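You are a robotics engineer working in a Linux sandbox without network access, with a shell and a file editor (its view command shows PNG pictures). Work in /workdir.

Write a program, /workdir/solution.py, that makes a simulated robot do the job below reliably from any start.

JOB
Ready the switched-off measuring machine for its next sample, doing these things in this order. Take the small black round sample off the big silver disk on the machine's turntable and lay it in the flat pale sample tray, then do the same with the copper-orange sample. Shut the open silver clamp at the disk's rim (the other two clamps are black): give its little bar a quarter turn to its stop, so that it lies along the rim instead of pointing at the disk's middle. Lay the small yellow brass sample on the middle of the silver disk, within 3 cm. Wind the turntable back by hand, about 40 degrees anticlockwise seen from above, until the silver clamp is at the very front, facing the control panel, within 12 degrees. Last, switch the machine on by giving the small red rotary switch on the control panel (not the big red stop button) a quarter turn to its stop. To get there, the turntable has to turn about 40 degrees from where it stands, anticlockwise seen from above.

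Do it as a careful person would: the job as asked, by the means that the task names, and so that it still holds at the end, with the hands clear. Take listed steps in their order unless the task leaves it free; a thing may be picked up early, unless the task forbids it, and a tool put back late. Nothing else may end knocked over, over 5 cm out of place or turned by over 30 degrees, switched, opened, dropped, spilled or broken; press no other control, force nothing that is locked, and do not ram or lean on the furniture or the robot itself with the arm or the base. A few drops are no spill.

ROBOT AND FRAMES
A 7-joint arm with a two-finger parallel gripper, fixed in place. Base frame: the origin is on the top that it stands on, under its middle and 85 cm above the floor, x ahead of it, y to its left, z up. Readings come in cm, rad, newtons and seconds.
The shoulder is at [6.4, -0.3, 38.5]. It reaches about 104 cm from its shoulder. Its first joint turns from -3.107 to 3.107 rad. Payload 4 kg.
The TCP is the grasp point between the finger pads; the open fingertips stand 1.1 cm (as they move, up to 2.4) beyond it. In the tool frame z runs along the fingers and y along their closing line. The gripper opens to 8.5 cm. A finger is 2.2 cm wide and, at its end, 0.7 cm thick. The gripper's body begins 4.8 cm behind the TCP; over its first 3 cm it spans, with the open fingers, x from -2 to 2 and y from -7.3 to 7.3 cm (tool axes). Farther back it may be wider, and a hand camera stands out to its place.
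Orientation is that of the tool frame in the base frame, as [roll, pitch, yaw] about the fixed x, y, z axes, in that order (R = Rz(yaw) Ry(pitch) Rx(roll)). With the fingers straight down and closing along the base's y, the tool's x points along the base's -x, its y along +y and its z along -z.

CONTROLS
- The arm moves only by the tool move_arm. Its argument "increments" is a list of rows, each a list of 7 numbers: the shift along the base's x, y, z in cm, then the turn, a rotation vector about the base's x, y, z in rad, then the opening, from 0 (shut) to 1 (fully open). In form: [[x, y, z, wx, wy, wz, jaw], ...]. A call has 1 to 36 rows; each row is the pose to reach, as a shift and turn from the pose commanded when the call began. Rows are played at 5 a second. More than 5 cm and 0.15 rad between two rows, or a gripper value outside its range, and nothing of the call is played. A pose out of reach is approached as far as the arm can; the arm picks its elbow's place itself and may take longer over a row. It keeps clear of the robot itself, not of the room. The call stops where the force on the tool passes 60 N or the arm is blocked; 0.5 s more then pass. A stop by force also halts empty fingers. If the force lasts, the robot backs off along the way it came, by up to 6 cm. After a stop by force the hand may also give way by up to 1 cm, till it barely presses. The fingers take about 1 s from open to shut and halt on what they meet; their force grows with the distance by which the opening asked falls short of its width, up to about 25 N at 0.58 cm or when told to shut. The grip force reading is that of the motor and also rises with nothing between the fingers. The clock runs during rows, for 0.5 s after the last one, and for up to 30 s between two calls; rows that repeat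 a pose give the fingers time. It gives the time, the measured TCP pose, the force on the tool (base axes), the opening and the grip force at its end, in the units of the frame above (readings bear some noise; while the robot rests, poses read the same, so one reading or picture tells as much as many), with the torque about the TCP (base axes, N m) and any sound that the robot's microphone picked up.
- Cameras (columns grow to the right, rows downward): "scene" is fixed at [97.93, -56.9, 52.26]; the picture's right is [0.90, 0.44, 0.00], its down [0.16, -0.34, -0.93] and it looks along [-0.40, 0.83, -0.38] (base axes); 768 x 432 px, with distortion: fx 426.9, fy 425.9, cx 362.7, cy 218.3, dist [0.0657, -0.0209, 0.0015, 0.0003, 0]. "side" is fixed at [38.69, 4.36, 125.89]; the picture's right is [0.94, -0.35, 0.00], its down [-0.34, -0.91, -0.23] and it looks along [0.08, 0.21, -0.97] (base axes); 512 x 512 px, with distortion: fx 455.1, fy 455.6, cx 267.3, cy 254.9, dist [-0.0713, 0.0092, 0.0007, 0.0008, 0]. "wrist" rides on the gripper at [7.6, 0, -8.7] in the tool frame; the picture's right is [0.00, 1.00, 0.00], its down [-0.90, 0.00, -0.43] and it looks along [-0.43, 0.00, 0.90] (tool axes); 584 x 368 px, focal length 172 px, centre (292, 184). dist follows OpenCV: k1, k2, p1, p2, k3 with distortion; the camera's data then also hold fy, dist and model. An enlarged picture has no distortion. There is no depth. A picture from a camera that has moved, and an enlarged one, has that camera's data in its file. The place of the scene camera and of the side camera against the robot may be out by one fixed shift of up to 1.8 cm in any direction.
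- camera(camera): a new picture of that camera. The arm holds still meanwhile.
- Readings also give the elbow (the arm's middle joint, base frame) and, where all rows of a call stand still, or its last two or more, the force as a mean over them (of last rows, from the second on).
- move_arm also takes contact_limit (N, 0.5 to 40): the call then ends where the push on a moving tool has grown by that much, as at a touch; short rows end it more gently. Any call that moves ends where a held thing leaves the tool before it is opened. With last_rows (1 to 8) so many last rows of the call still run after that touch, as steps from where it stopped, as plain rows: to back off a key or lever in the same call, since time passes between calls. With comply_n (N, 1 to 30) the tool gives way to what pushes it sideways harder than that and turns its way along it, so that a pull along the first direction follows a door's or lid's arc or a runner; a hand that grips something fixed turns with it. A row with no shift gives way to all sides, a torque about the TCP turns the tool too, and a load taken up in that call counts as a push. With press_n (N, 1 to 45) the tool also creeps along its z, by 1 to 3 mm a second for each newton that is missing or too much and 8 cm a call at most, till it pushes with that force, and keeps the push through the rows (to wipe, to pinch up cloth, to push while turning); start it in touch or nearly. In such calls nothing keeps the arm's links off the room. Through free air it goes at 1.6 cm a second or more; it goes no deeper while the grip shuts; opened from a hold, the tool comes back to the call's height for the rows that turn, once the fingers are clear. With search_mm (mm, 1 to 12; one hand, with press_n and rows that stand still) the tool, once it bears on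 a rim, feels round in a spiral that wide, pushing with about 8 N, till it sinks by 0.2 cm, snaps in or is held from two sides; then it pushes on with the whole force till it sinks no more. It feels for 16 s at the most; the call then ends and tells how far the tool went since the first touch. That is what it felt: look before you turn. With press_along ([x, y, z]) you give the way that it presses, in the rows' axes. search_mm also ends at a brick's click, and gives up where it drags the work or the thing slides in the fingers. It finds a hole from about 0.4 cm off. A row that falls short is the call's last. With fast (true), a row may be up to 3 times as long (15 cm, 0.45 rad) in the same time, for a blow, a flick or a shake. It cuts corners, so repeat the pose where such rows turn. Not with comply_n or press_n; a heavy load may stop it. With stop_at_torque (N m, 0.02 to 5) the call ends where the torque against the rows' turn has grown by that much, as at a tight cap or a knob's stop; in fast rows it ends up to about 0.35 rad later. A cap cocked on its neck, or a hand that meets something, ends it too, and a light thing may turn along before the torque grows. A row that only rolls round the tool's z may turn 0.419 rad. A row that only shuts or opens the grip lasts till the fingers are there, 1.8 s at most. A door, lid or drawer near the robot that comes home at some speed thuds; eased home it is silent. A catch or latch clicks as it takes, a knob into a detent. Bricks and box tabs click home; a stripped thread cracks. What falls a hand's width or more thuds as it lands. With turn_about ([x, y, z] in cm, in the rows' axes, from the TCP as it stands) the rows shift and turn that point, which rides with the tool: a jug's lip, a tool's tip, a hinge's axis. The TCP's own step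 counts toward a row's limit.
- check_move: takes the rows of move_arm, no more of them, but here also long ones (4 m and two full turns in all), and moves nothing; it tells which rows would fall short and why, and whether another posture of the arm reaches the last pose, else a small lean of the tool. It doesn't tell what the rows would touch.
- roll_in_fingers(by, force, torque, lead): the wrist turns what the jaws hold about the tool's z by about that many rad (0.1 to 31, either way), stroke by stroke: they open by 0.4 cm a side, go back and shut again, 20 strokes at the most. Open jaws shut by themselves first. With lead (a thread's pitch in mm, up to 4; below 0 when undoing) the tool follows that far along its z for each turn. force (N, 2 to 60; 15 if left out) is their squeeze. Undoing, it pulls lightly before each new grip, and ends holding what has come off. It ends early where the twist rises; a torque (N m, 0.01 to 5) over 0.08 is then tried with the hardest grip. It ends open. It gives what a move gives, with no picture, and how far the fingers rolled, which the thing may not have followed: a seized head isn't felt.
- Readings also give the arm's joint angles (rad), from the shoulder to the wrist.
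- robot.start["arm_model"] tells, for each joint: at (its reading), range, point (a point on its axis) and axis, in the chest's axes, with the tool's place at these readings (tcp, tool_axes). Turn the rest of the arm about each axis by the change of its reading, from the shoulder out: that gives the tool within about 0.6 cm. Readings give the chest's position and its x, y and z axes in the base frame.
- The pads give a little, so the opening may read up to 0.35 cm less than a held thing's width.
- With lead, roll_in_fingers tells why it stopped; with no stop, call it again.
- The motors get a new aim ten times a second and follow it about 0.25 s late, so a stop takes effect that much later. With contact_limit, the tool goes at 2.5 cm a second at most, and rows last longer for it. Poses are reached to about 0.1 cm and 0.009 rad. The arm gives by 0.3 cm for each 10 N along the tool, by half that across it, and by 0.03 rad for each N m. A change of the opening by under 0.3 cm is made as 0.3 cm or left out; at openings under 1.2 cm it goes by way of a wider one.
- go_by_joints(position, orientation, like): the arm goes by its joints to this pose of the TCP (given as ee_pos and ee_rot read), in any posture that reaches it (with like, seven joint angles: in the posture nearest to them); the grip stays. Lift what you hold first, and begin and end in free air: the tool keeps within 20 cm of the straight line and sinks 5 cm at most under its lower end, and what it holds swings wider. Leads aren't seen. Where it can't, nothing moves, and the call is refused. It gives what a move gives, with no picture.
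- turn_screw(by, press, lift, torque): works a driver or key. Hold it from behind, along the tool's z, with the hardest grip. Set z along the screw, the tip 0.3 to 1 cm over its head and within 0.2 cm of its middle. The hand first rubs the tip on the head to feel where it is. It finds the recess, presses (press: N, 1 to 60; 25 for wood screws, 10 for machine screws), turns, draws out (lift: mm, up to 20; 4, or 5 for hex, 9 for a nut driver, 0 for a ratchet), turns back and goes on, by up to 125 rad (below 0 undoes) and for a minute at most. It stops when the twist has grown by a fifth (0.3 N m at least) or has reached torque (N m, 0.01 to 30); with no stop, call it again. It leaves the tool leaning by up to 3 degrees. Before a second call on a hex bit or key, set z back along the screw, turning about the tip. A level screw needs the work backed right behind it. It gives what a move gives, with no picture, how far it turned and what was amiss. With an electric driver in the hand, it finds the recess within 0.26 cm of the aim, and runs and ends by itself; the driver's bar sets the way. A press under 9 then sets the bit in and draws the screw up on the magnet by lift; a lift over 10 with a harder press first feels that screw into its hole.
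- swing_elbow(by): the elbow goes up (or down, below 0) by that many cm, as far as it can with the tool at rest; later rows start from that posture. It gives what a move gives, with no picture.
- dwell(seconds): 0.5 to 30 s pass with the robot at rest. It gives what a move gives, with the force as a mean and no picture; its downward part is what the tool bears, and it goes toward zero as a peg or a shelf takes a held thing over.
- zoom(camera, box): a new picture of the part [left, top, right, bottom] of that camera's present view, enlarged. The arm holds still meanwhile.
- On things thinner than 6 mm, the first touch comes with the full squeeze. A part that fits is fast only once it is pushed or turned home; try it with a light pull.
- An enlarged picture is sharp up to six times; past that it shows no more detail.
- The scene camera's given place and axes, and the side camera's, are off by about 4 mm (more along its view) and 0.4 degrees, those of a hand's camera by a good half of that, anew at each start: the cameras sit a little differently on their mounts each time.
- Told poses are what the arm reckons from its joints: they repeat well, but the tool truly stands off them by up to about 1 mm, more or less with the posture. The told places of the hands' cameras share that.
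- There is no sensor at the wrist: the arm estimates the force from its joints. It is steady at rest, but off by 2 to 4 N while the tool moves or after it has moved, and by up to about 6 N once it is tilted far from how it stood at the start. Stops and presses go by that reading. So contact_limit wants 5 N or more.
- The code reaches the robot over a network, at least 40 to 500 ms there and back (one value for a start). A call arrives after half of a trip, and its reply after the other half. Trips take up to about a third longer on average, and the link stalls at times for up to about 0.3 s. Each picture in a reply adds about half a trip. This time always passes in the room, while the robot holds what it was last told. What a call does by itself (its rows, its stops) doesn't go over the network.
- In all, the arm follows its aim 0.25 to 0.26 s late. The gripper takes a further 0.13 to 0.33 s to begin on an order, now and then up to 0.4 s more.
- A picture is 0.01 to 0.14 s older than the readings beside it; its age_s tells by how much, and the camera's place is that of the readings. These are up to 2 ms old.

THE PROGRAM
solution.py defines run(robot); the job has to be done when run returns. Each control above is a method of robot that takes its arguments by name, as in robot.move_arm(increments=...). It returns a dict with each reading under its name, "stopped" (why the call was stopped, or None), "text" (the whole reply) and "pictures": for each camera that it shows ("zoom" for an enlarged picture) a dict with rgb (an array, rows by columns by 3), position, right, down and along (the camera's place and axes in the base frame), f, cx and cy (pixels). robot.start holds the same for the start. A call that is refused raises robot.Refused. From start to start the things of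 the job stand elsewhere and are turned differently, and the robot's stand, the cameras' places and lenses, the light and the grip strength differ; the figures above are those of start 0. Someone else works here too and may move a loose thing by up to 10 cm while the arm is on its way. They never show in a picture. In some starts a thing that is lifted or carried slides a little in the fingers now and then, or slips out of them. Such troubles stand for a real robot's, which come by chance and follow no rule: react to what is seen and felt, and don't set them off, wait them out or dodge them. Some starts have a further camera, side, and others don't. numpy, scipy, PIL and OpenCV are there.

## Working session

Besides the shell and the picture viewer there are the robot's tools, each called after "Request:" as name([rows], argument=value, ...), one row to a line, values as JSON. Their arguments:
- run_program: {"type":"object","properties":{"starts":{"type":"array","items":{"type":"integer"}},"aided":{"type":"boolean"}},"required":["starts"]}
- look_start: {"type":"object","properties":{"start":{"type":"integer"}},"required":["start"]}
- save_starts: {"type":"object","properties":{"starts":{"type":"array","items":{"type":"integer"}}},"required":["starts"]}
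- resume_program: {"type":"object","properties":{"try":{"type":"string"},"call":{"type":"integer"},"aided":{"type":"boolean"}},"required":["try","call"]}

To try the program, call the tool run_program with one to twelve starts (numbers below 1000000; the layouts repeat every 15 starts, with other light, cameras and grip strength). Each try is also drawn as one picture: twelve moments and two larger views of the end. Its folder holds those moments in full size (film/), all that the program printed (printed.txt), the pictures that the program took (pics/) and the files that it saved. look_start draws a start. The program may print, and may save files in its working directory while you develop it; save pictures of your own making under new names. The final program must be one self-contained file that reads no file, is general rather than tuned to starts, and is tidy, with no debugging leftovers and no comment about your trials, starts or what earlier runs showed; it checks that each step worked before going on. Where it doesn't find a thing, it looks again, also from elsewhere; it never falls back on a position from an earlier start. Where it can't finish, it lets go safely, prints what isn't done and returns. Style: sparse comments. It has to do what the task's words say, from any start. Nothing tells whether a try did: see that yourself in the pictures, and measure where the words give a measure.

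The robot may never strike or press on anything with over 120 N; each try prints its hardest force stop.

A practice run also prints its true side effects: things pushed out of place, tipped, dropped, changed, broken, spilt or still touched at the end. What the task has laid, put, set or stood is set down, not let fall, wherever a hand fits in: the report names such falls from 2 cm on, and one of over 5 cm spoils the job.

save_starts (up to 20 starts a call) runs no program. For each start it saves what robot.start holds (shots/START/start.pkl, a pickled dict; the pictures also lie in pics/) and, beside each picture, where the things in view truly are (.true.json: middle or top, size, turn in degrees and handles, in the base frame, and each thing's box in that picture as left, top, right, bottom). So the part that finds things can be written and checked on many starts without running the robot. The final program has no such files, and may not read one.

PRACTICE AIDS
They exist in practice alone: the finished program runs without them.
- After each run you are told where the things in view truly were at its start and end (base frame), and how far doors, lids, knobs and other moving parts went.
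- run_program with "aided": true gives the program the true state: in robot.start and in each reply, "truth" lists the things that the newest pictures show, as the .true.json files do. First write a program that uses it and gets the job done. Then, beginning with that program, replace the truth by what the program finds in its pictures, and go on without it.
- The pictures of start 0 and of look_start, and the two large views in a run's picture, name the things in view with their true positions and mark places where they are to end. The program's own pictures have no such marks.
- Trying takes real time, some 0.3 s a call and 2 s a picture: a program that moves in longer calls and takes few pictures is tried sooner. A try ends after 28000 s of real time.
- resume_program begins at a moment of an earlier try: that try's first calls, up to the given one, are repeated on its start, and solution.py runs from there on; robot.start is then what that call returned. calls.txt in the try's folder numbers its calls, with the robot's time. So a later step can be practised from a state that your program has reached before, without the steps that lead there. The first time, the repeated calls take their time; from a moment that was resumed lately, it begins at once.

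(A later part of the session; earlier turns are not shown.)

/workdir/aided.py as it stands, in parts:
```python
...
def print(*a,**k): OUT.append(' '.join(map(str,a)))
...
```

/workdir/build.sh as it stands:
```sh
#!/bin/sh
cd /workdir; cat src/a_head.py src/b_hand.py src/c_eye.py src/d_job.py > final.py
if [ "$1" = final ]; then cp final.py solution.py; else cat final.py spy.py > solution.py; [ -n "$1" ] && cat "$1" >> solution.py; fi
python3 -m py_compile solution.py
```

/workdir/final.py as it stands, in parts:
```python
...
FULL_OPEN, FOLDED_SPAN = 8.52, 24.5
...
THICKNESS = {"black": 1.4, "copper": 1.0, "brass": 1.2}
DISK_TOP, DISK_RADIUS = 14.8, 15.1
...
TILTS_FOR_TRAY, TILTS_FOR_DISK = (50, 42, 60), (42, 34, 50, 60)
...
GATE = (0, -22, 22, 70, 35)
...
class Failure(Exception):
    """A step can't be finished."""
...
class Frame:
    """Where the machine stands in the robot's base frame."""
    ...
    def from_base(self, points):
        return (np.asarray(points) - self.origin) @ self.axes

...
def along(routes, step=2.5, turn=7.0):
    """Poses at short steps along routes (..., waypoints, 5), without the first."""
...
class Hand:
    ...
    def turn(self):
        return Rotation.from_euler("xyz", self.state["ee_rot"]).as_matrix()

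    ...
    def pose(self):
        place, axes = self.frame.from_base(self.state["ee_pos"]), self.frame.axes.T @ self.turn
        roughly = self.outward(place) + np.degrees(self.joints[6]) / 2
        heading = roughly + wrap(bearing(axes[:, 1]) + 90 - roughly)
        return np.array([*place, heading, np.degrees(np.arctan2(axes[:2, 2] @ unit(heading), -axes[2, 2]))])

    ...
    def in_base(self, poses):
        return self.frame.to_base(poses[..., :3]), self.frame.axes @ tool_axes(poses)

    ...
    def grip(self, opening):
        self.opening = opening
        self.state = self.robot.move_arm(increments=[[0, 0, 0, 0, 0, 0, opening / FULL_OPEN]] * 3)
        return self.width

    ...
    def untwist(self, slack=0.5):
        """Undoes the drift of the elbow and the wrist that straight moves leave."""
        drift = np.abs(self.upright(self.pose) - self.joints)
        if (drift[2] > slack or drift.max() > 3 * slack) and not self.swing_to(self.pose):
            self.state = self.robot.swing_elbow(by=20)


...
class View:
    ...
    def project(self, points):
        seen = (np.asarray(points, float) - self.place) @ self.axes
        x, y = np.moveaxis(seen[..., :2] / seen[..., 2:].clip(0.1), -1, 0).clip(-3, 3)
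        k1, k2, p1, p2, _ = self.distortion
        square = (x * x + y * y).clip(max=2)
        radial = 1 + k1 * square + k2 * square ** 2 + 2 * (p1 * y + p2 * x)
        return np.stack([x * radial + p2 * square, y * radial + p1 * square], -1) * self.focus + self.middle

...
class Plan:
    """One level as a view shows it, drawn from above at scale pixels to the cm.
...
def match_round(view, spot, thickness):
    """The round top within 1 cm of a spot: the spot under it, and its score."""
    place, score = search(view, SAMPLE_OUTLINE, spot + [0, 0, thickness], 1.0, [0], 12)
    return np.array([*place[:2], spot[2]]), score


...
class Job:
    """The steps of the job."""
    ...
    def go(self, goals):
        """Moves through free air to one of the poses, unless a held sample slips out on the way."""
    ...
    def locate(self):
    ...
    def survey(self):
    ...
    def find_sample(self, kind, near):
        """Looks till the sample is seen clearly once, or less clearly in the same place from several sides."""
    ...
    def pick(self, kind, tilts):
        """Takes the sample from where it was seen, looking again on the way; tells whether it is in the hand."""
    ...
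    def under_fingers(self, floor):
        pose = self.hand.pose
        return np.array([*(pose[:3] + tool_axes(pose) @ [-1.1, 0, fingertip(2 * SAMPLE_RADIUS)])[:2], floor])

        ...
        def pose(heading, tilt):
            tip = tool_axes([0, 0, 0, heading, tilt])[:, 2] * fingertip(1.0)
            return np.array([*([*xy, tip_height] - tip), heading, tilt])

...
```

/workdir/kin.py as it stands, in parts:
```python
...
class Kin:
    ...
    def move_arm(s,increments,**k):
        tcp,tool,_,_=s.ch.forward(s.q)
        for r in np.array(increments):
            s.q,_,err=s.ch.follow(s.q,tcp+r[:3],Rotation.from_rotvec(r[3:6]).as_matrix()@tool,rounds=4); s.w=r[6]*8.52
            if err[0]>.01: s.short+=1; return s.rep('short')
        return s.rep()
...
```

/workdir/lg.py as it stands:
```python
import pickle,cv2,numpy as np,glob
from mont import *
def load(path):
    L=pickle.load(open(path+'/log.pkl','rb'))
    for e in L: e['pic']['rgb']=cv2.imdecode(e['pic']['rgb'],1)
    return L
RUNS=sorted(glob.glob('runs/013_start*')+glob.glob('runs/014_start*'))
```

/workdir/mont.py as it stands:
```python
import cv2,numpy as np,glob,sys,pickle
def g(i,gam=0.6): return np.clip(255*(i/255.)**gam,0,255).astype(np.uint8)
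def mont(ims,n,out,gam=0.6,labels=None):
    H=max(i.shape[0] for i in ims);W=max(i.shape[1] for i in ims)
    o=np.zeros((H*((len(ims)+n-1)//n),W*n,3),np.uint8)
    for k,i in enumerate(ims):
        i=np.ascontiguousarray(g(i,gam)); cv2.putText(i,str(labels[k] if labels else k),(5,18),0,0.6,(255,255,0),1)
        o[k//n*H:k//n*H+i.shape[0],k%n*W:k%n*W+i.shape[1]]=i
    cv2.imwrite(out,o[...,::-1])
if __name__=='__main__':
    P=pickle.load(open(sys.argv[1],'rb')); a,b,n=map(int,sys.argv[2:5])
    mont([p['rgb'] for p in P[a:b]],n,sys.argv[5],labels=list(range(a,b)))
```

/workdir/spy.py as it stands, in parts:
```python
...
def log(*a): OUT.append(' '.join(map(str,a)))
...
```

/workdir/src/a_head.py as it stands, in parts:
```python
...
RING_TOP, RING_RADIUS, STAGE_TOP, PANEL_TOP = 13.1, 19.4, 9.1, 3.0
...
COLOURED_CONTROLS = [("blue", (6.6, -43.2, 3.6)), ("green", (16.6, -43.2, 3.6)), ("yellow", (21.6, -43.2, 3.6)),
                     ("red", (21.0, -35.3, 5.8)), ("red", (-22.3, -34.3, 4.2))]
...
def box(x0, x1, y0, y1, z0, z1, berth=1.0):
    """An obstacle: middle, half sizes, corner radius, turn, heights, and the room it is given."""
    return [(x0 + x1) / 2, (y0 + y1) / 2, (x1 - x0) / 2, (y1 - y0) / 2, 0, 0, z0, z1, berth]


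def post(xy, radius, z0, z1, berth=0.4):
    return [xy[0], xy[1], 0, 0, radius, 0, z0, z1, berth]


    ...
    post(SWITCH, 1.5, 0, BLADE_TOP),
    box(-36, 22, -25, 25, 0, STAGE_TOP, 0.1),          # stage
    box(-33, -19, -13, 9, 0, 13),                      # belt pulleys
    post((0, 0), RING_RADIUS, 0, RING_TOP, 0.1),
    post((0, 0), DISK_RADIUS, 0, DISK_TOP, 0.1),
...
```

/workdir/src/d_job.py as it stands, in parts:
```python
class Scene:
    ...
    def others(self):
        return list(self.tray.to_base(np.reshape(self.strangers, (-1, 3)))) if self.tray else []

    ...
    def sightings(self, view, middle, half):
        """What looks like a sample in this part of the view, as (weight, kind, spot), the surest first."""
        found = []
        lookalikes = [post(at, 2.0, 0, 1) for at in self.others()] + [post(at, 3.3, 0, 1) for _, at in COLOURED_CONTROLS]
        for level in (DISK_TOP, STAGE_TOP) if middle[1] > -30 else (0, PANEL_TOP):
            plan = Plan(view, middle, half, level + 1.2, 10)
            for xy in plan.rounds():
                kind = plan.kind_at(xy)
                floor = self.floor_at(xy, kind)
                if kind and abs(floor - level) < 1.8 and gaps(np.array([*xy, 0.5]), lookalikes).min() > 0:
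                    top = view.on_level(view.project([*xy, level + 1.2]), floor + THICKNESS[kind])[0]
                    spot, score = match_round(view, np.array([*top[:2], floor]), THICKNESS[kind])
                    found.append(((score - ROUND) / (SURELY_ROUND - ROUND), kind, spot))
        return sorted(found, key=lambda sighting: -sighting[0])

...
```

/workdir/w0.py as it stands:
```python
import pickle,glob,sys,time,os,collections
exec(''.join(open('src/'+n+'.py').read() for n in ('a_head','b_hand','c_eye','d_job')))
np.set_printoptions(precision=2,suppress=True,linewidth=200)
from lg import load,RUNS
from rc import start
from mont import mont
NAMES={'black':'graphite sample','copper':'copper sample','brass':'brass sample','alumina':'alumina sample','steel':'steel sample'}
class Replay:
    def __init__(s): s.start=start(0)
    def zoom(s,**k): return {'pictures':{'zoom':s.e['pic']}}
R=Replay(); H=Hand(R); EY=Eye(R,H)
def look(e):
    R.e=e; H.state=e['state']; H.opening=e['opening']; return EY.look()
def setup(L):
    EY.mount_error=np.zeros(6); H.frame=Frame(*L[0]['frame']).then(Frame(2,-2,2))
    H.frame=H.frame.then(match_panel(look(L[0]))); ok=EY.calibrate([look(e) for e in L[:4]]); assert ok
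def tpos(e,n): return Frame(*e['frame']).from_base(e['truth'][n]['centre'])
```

View /tmp/a.png

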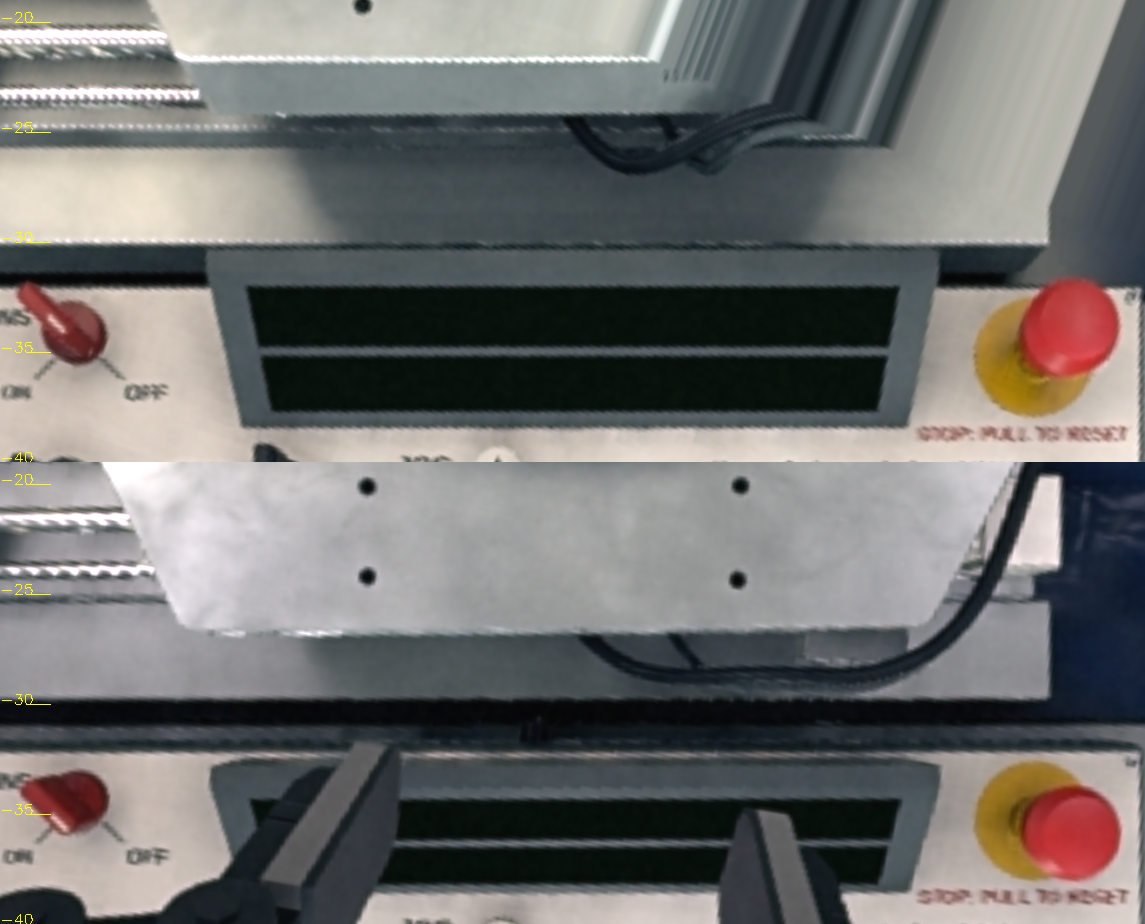

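```bash
cd /workdir && python3 - <<'E'
import re
p='src/a_head.py'; s=open(p).read()
s=s.replace("    box(-36, 22, -25, 25, 0, STAGE_TOP, 0.1),          # stage\n","    box(-36, 22, -25, 25, 0, STAGE_TOP, 0.1),          # stage\n    box(-14, 14, -27, -25, 0, STAGE_TOP, 0.1),\n")
open(p,'w').write(s)
p='src/d_job.py'; s=open(p).read()
old="""        lookalikes = [post(at, 2.0, 0, 1) for at in self.others()] + [post(at, 3.3, 0, 1) for _, at in COLOURED_CONTROLS]
"""
new="""        lookalikes = [post(at, 2.0, 0, 1) for at in self.others()]
        lookalikes += [post(at, 3.3, 0, 1) for colour, at in COLOURED_CONTROLS if colour == "red"]
"""
assert old in s
open(p,'w').write(s.replace(old,new))
E
cat w17.py; nproc
```

```text
from w0 import *
from multiprocessing import Pool
def dec(e):
    p=dict(e['pic']); p['rgb']=cv2.imdecode(p['rgb'],1); return dict(e,pic=p)
def one(f):
    L=pickle.load(open(f,'rb')); out=[]; n=0
    for e in L:
        pose=Frame(*e['frame']).from_base(e['state']['ee_pos'])
        if e['tag'] in('find_sample','survey'):
            e=dec(e); H.frame=Frame(*e['frame']); EY.mount_error=e['err']; v=look(e); sc=Scene(); T=e['truth']
            sc.tray=Frame(*tpos(e,'sample tray')[:2],T['sample tray']['yaw']-e['frame'][2]); sc.strangers=[sc.tray.from_base([*tpos(e,n)[:2],.25]) for n in ('alumina sample','steel sample') if n in T]
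            mid=v.on_level(v.middle*0+[292,184],15 if pose[1]>-33 else 0)[0]
            if pose[1]>-33: mid=np.array([0,-10,15.])
            else: mid[1]=min(mid[1],-31)
            for w,k,sp in sc.sightings(v,mid,28):
                n+=1; miss=np.linalg.norm(sp[:2]-tpos(e,NAMES[k])[:2])
                if miss>.8 and w>0.1: out.append('%s #%d %s %s w %.2f miss %.1f from %s'%(f[5:16],e['n'],k,sp,w,miss,pose))
    return out,n
with Pool(2) as Pl:
    tot=0
    for o,n in Pl.imap(one,sorted(glob.glob('runs/01[789]*/log.pkl')+glob.glob('runs/020*/log.pkl'))):
        tot+=n
        for l in o: print(l)
    print(tot)
2
```

```bash
cd /workdir && sed -i "s#glob.glob('runs/020\*/log.pkl')#glob.glob('runs/02[02]*/log.pkl')#" w17.py && time python3 w17.py | cut -c1-150
```

```text
019_start47 #50 brass [ 21.88 -43.44   3.8 ] w 0.20 miss 23.3 from [ 27.98 -41.98  23.95]
020_start51 #81 copper [ 40.65 -54.17   0.  ] w 0.43 miss 1.0 from [ 28.86 -54.88  12.81]
020_start51 #84 copper [ 40.75 -54.3    0.  ] w 0.53 miss 1.0 from [ 31.62 -61.62  12.81]
020_start51 #132 brass [ 20.24 -43.63   3.8 ] w 0.10 miss 233.8 from [  0.61 -41.65  16.13]
020_start56 #48 brass [ 21.69 -43.86   3.8 ] w 0.19 miss 6.6 from [ 27.96 -41.9   24.02]
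466
real	1m48.899s
user	3m26.920s
sys	0m6.706s
```

```bash
cd /workdir && cat > exp_drop.py <<'E'

NAMES={'black':'graphite sample','copper':'copper sample','brass':'brass sample'}
def _run(spy):
    job=Job(spy); job.locate(); job.survey(); h=job.hand; sc=job.scene
    start=int(os.getcwd().split('start')[-1].split('_')[0]); low=start%2; rng=np.random.default_rng(start//2)
    for kind,near in (('black',(0,0,DISK_TOP)),('copper',(0,0,DISK_TOP)),('brass',(30,-58,0))):
        near=sc.samples.get(kind,np.array(near,float)); ys=rng.uniform(-46,-26,9)
        for i in range(7):
            try:
                for _ in range(4):
                    near=job.find_sample(kind,near)
                    if job.pick(kind,TILTS_FOR_TRAY): break
                else: raise Failure('no grip')
                ok='recovered'
            except Failure as f: ok='LOST %s'%f
            t=spy.T.get(NAMES[kind])
            if i: print('low' if low else 'high',kind,'dir',back,'y0 %.0f'%ys[i-1],ok,'at',np.round(near,0) if ok=='recovered' else (h.frame.from_base(t['centre']).round(0),t['tilt']))
            if ok!='recovered': break
            sc.samples.pop(kind,None); tilt=h.pose[4]; back=i%2 if i<6 else 0
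            if low: path=[(0,-20,19,80,tilt),(0,-28,12.5,80,tilt),(0,-37,9,80,tilt),(0,-50,7.5,75,tilt)]
            else: path=[GATE,(24,-52,14,10,30)] if not back else [GATE,(18,-58,8,-10,tilt)]
            if back: path=path[::-1]
            if i==6:
                job.go((30+5*len(kind)-25,-66+3*(kind=='brass'),3,0,45)); h.grip(5); break
            job.go(path[0]); h.untwist()
            if not h.loaded: near=job.under_fingers(0); continue
            poses=along([h.pose,*path[1:]],4.0,7.5); places,turns=h.in_base(poses)
            past=(poses[:,1]>ys[i]-7) if back else (poses[:,1]<ys[i]+7)
            rows=np.column_stack([places-h.state['ee_pos'],Rotation.from_matrix(turns@h.turn.T).as_rotvec(),past*0.7])
            h.state=spy.move_arm(increments=rows.tolist()); h.opening=0.7*FULL_OPEN
            near=np.array([0 if low else 10,ys[i],0])
E
./build.sh exp_drop.py
```

```text
(no output)
```

Request:
run_program(starts=[66,67], aided=true)

```text
start 66: the program ran to its end; ended at 352 s after 157 calls; force stops 0; side effects: sample graphite on the floor; sample graphite was dropped, not set down; sample copper was dropped, not set down; sample brass was dropped, not set down; sample graphite doesn't lie flat; sample copper doesn't lie flat; picture: runs/023_start66/film.png
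truly, at the start (base frame, cm): graphite sample middle [36.8, 60.0, 15.5], turned 0.0 degrees; sample tray middle [89.3, 3.2, 0.5], turned 123.0 degrees; copper sample middle [33.3, 48.9, 15.3], turned -25.0 degrees; front disk clamp middle [25.9, 48.1, 15.2], turned to 90.0 degrees (shut 0.0, open 90.0); brass sample middle [52.7, 0.6, 0.6], turned -82.0 degrees; middle of the circular disk top [36.8, 60.0, 14.8], turned -40.0 degrees; turntable middle [36.8, 60.0, 11.2], turned to -40.0 degrees (shut 0.0, open 360.0); mains switch middle [14.5, 25.7, 4.0], turned to 0.0 degrees (shut 0.0, open 90.0); black sensor lead middle [45.0, 58.0, 38.5]; home key middle [43.5, 16.8, 3.5], slid to -0.0 (shut 0.0, open 0.2); jog right key middle [37.2, 17.2, 3.5], slid to -0.0 (shut 0.0, open 0.2); zero key middle [48.5, 16.8, 3.5], slid to -0.0 (shut 0.0, open 0.2); black filter lead middle [45.6, 59.2, 39.1]; jog up key middle [33.6, 19.3, 3.5], slid to -0.0 (shut 0.0, open 0.2); jog down key middle [33.6, 15.4, 3.5], slid to -0.0 (shut 0.0, open 0.2); emergency stop middle [57.8, 24.7, 5.5], slid to -0.0 (shut 0.0, open 0.6)
truly, at the end (base frame, cm): graphite sample middle [48.9, -54.2, -83.0], turned -123.0 degrees; sample tray middle [89.3, 3.2, 0.5], turned 123.0 degrees; copper sample middle [46.0, 29.1, 2.0], turned 21.0 degrees; front disk clamp middle [25.9, 48.1, 15.2], turned to 90.0 degrees (shut 0.0, open 90.0); brass sample middle [16.5, -4.3, 2.0], turned 168.0 degrees; middle of the circular disk top [36.8, 60.0, 14.8], turned -40.0 degrees; turntable middle [36.8, 60.0, 11.2], turned to -40.0 degrees (shut 0.0, open 360.0); mains switch middle [14.5, 25.7, 4.0], turned to 0.0 degrees (shut 0.0, open 90.0); circular disk middle [36.8, 60.0, 14.6],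 turned -40.0 degrees; stage middle [33.6, 57.1, 7.3], slid to -0.0 (shut 0.0, open 6.0); right disk clamp middle [52.8, 57.5, 15.2], turned to 0.0 degrees (shut 0.0, open 90.0); sensor drum middle [51.0, 59.7, 29.1], turned to 0.0 degrees (shut 0.0, open 10.0); black sensor lead middle [45.0, 58.0, 38.5]; black filter lead middle [45.6, 59.2, 39.1]; second belt pulley middle [14.4, 49.8, 11.3], turned to 358.1 degrees (shut 0.0, open 360.0); left disk clamp middle [31.5, 75.3, 15.2], turned to 0.0 degrees (shut 0.0, open 90.0)
truly, parts that move: front disk clamp turns from 0 (shut) to 90 (open) degrees: 90 at the start, 90 to 90 on the way, 90 at the end; turntable turns from 0 (shut) to 360 (open) degrees: -40 at the start, -40 to -40 on the way, -40 at the end; mains switch turns from 0 (shut) to 90 (open) degrees: 0 at the start, 0 to 0 on the way, 0 at the end; home key slides from 0 (shut) to 2 (open) mm: -0 at the start, -0 to -0 on the way, -0 at the end; jog right key slides from 0 (shut) to 2 (open) mm: -0 at the start, -0 to -0 on the way, -0 at the end; zero key slides from 0 (shut) to 2 (open) mm: -0 at the start, -0 to -0 on the way, -0 at the end; jog up key slides from 0 (shut) to 2 (open) mm: -0 at the start, -0 to -0 on the way, -0 at the end; jog down key slides from 0 (shut) to 2 (open) mm: -0 at the start, -0 to -0 on the way, -0 at the end
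high black dir 0 y0 -37 LOST the black sample isn't in sight at (array([  12., -114.,  -83.]), 93)
high copper dir 0 y0 -36 LOST the copper sample isn't in sight at (array([  9., -31.,   2.]), 95)
high brass dir 0 y0 -35 LOST the brass sample isn't in sight at (array([-20., -64.,   2.]), 94)

start 67: the program ran to its end; ended at 371 s after 160 calls; force stops 0; side effects: sample brass was dropped, not set down; sample graphite was dropped, not set down; sample copper was dropped, not set down; sample brass doesn't lie flat; graphite sample was let fall 7 cm into its place; copper sample was let fall 7 cm into its place; picture: runs/023_start67/film.png
truly, at the start (base frame, cm): graphite sample middle [36.8, 60.0, 15.5], turned 0.0 degrees; sample tray middle [64.6, 0.0, 0.5], turned 105.0 degrees; copper sample middle [34.7, 69.9, 15.3], turned 114.0 degrees; front disk clamp middle [25.9, 48.1, 15.2], turned to 90.0 degrees (shut 0.0, open 90.0); brass sample middle [81.1, 0.8, 0.6], turned -119.0 degrees; middle of the circular disk top [36.8, 60.0, 14.8], turned -40.0 degrees; turntable middle [36.8, 60.0, 11.2], turned to -40.0 degrees (shut 0.0, open 360.0); mains switch middle [14.5, 25.7, 4.0], turned to 0.0 degrees (shut 0.0, open 90.0); black sensor lead middle [45.0, 58.0, 38.5]; black filter lead middle [45.6, 59.2, 39.1]; arm head middle [17.0, 65.3, 44.2], slid to 0.0 (shut 0.0, open 7.2); black trigger lead middle [20.5, 63.0, 59.9]; grey probe lead middle [19.9, 64.1, 63.9]; grey shutter lead middle [19.8, 65.4, 63.2]; sensor drum middle [51.0, 59.7, 29.1], turned to 0.0 degrees (shut 0.0, open 10.0); second belt pulley middle [14.4, 49.8, 11.3], turned to 358.1 degrees (shut 0.0, open 360.0)
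truly, at the end (base frame, cm): graphite sample middle [40.7, 32.6, 3.1], turned -20.0 degrees; sample tray middle [64.6, 0.0, 0.5], turned 105.0 degrees; copper sample middle [32.5, 30.3, 2.9], turned 179.0 degrees; front disk clamp middle [25.9, 48.1, 15.2], turned to 90.0 degrees (shut 0.0, open 90.0); brass sample middle [36.2, 30.2, 3.5], turned -35.0 degrees; middle of the circular disk top [36.8, 60.0, 14.8], turned -40.0 degrees; turntable middle [36.8, 60.0, 11.2], turned to -40.0 degrees (shut 0.0, open 360.0); mains switch middle [14.5, 25.7, 4.0], turned to 0.0 degrees (shut 0.0, open 90.0); circular disk middle [36.8, 60.0, 14.6], turned -40.0 degrees; stage middle [33.6, 57.1, 7.3], slid to -0.0 (shut 0.0, open 6.0); right disk clamp middle [52.8, 57.5, 15.2], turned to 0.0 degrees (shut 0.0, open 90.0); sensor drum middle [51.0, 59.7, 29.1], turned to 0.0 degrees (shut 0.0, open 10.0); black sensor lead middle [45.0, 58.0, 38.5]; black filter lead middle [45.6, 59.2, 39.1]; second belt pulley middle [14.4, 49.8, 11.3], turned to 358.1 degrees (shut 0.0, open 360.0); left disk clamp middle [31.5, 75.3, 15.2], turned to 0.0 degrees (shut 0.0, open 90.0)
truly, parts that move: front disk clamp turns from 0 (shut) to 90 (open) degrees: 90 at the start, 90 to 90 on the way, 90 at the end; turntable turns from 0 (shut) to 360 (open) degrees: -40 at the start, -40 to -40 on the way, -40 at the end; mains switch turns from 0 (shut) to 90 (open) degrees: 0 at the start, 0 to 0 on the way, 0 at the end; arm head slides from 0 (shut) to 72 (open) mm: 0 at the start, 0 to 0 on the way, 0 at the end; sensor drum turns from 0 (shut) to 10 (open) degrees: 0 at the start, 0 to 0 on the way, 0 at the end; second belt pulley turns from 0 (shut) to 360 (open) degrees: 358.1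 at the start, 358.1 to 358.1 on the way, 358.1 at the end; jog right key slides from 0 (shut) to 2 (open) mm: -0 at the start, -0 to -0 on the way, -0 at the end; jog down key slides from 0 (shut) to 2 (open) mm: -0 at the start, -0 to -0 on the way, -0 at the end
low black dir 0 y0 -37 LOST the black sample isn't in sight at (array([  0., -30.,   3.]), 11)
low copper dir 0 y0 -36 LOST the copper sample isn't in sight at (array([ -3., -30.,   3.]), 180)
low brass dir 0 y0 -35 LOST the brass sample isn't in sight at (array([ -1., -30.,   3.]), 16)
```

```bash
cd /workdir && cat kin.py w12.py; cat > w24.py <<'E'
from w0 import *
def dec(e):
    p=dict(e['pic']); p['rgb']=cv2.imdecode(p['rgb'],1); return dict(e,pic=p)
A=[dec(e) for e in pickle.load(open('runs/023_start67/log.pkl','rb'))[-13:]]
ims=[]
for e in A:
    H.frame=Frame(*e['frame']); EY.mount_error=e['err']; v=look(e)
    c=np.array([0,-29.,3]); px=v.project(c); im=e['pic']['rgb']; h,w=im.shape[:2]
    if 0<px[0]<w and 0<px[1]<h:
        print(e['n'],H.pose,v.place,[match_round(v,np.array([*tpos(A[-1],NAMES[k])[:2],2.45]),THICKNESS[k]) for k in THICKNESS])
        P=Plan(v,c,10,3.6,15); ims.append(np.uint8((P.rgb*1.5).clip(0,255))[::-1][50:250])
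mont(ims,4,'/tmp/a.png')
print([(tpos(A[-1],NAMES[k]),A[-1]['truth'][NAMES[k]]['tilt']) for k in THICKNESS])
E
python3 w24.py
```

```text
from w0 import *
class Kin:
    class Refused(Exception): pass
    def __init__(s,st,state):
        s.start=st; s.ch=Chain(st); s.q=np.array(state['joint angles'])[None]; s.w=5.8; s.short=0
    def rep(s,stopped=None):
        tcp,tool,_,_=s.ch.forward(s.q)
        return {'ee_pos':tcp[0],'ee_rot':Rotation.from_matrix(tool[0]).as_euler('xyz'),'joint angles':s.q[0].copy(),'grip_width':s.w,'stopped':stopped}
    def move_arm(s,increments,**k):
        tcp,tool,_,_=s.ch.forward(s.q)
        for r in np.array(increments):
            s.q,_,err=s.ch.follow(s.q,tcp+r[:3],Rotation.from_rotvec(r[3:6]).as_matrix()@tool,rounds=4); s.w=r[6]*8.52
            if err[0]>.01: s.short+=1; return s.rep('short')
        return s.rep()
    def go_by_joints(s,position,like,orientation):
        q,_,err=s.ch.follow(np.array(like)[None],np.array(position)[None],Rotation.from_euler('xyz',orientation).as_matrix()[None],rounds=6)
        if err[0]>.01: raise s.Refused()
        s.q=q; return s.rep()
    def swing_elbow(s,by): return s.rep()
from kin import *
from multiprocessing import Pool
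def one(a):
    run,seed=a
    L=pickle.load(open(run+'/log.pkl','rb')); rng=np.random.default_rng(seed); out=[]
    R.start=start(int(run.split('start')[1])%15); J=Job(R); h=J.hand; sc=J.scene
    e=L[0]; T=e['truth']
    h.frame=Frame(*e['frame']); h.opening=5.8
    e0=[x for x in L if x['tag']=='find_sample'][1]; T=e0['truth']
    sc.tray=Frame(*tpos(e0,'sample tray')[:2],T['sample tray']['yaw']-e['frame'][2]); sc.strangers=[np.array([6.15,-3.05,.25]),np.array([3.15,3.15,.25])]
    br=tpos(e0,'brass sample')-[0,0,.6]
    for k in range(24):
        while True:
            p=np.array([*(br[:2]+rng.uniform(4,10)*unit(rng.uniform(0,360))),0]) if k%2 else np.array([rng.uniform(-15,45),rng.uniform(-70,-40),0])
            sc.samples={}
            if p[1]>-70 and sc.floor_at(p[:2],None)<.3 and gaps(p+[0,0,.5],[t for t in sc.obstacles() if t[7]>1]).min()>2: break
        p[2]=sc.floor_at(p[:2],None)
        sc.samples={'brass':p}
        h.robot=K=Kin(R.start,e['state']); h.state=K.rep()
        try: J.go_and_face(p,26)
        except Failure as f: print('FACE',run[-2:],p,f)
        n=[0]
        def cnt(*a,**k): n[0]+=1; return Job.plan_pinch(J,*a,**k)
        J.plan_pinch=cnt
        r,o=J.plan_taking('brass',TILTS_FOR_DISK)
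        out.append((run[-2:],k%2,p,sc.tray.from_base(p)[:2],n[0],None if r is None else r[-1][3:],h.pose))
    return out
if __name__=='__main__':
    runs=sorted(glob.glob('runs/01[78]*'))
    c=collections.Counter()
    with Pool(2) as P:
        for o in P.imap(one,[(r,i) for i,r in enumerate(runs)]):
            for x in o:
                c[(x[1],x[4],x[5] is None)]+=1
                if x[5] is None or x[5][1]<30: print(*x)
    print(c)
131 [ -1.78 -39.02  17.14  63.12   0.11] [  1.6  -32.57  25.28] [(array([  3.46, -28.08,   2.45]), np.float64(0.26065456539957793)), (array([ -4.35, -29.73,   2.45]), np.float64(0.6459459661154169)), (array([ -0.55, -29.76,   2.45]), np.float64(0.6180719810836846))]
134 [  1.75 -47.4   12.77  98.41  30.02] [  1.49 -45.23  23.51] [(array([  3.8 , -27.55,   2.45]), np.float64(0.4396291454181693)), (array([ -4.39, -29.86,   2.45]), np.float64(0.36697386148615774)), (array([ -0.78, -29.42,   2.45]), np.float64(0.2975239905874685))]
137 [  8.   -54.95  25.01   5.3   19.48] [ 12.28 -54.61  35.15] [(array([  3.89, -27.53,   2.45]), np.float64(0.38086113631825824)), (array([ -2.71, -30.59,   2.45]), np.float64(0.11928708001590783)), (array([ -1.22, -29.31,   2.45]), np.float64(0.22002885307564793))]
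146 [ -0.01 -54.08  26.06  69.73  24.58] [  1.19 -51.07  36.53] [(array([  3.72, -28.34,   2.45]), np.float64(0.3773539028067097)), (array([ -4.43, -29.89,   2.45]), np.float64(0.35559776259501885)), (array([ -0.63, -29.45,   2.45]), np.float64(0.34677838006391154))]
148 [ -0.05 -31.88  25.98  79.88  25.1 ] [  0.6  -28.85  36.5 ] [(array([  3.82, -27.38,   2.45]), np.float64(0.22474076961397252)), (array([ -4.38, -29.81,   2.45]), np.float64(0.5967928958216091)), (array([ -0.54, -29.85,   2.45]), np.float64(0.7111141587582006))]
[(array([  3.65, -27.33,   3.1 ]), 0), (array([ -4.55, -29.64,   2.9 ]), 180), (array([ -0.85, -29.74,   3.5 ]), 16)]
```

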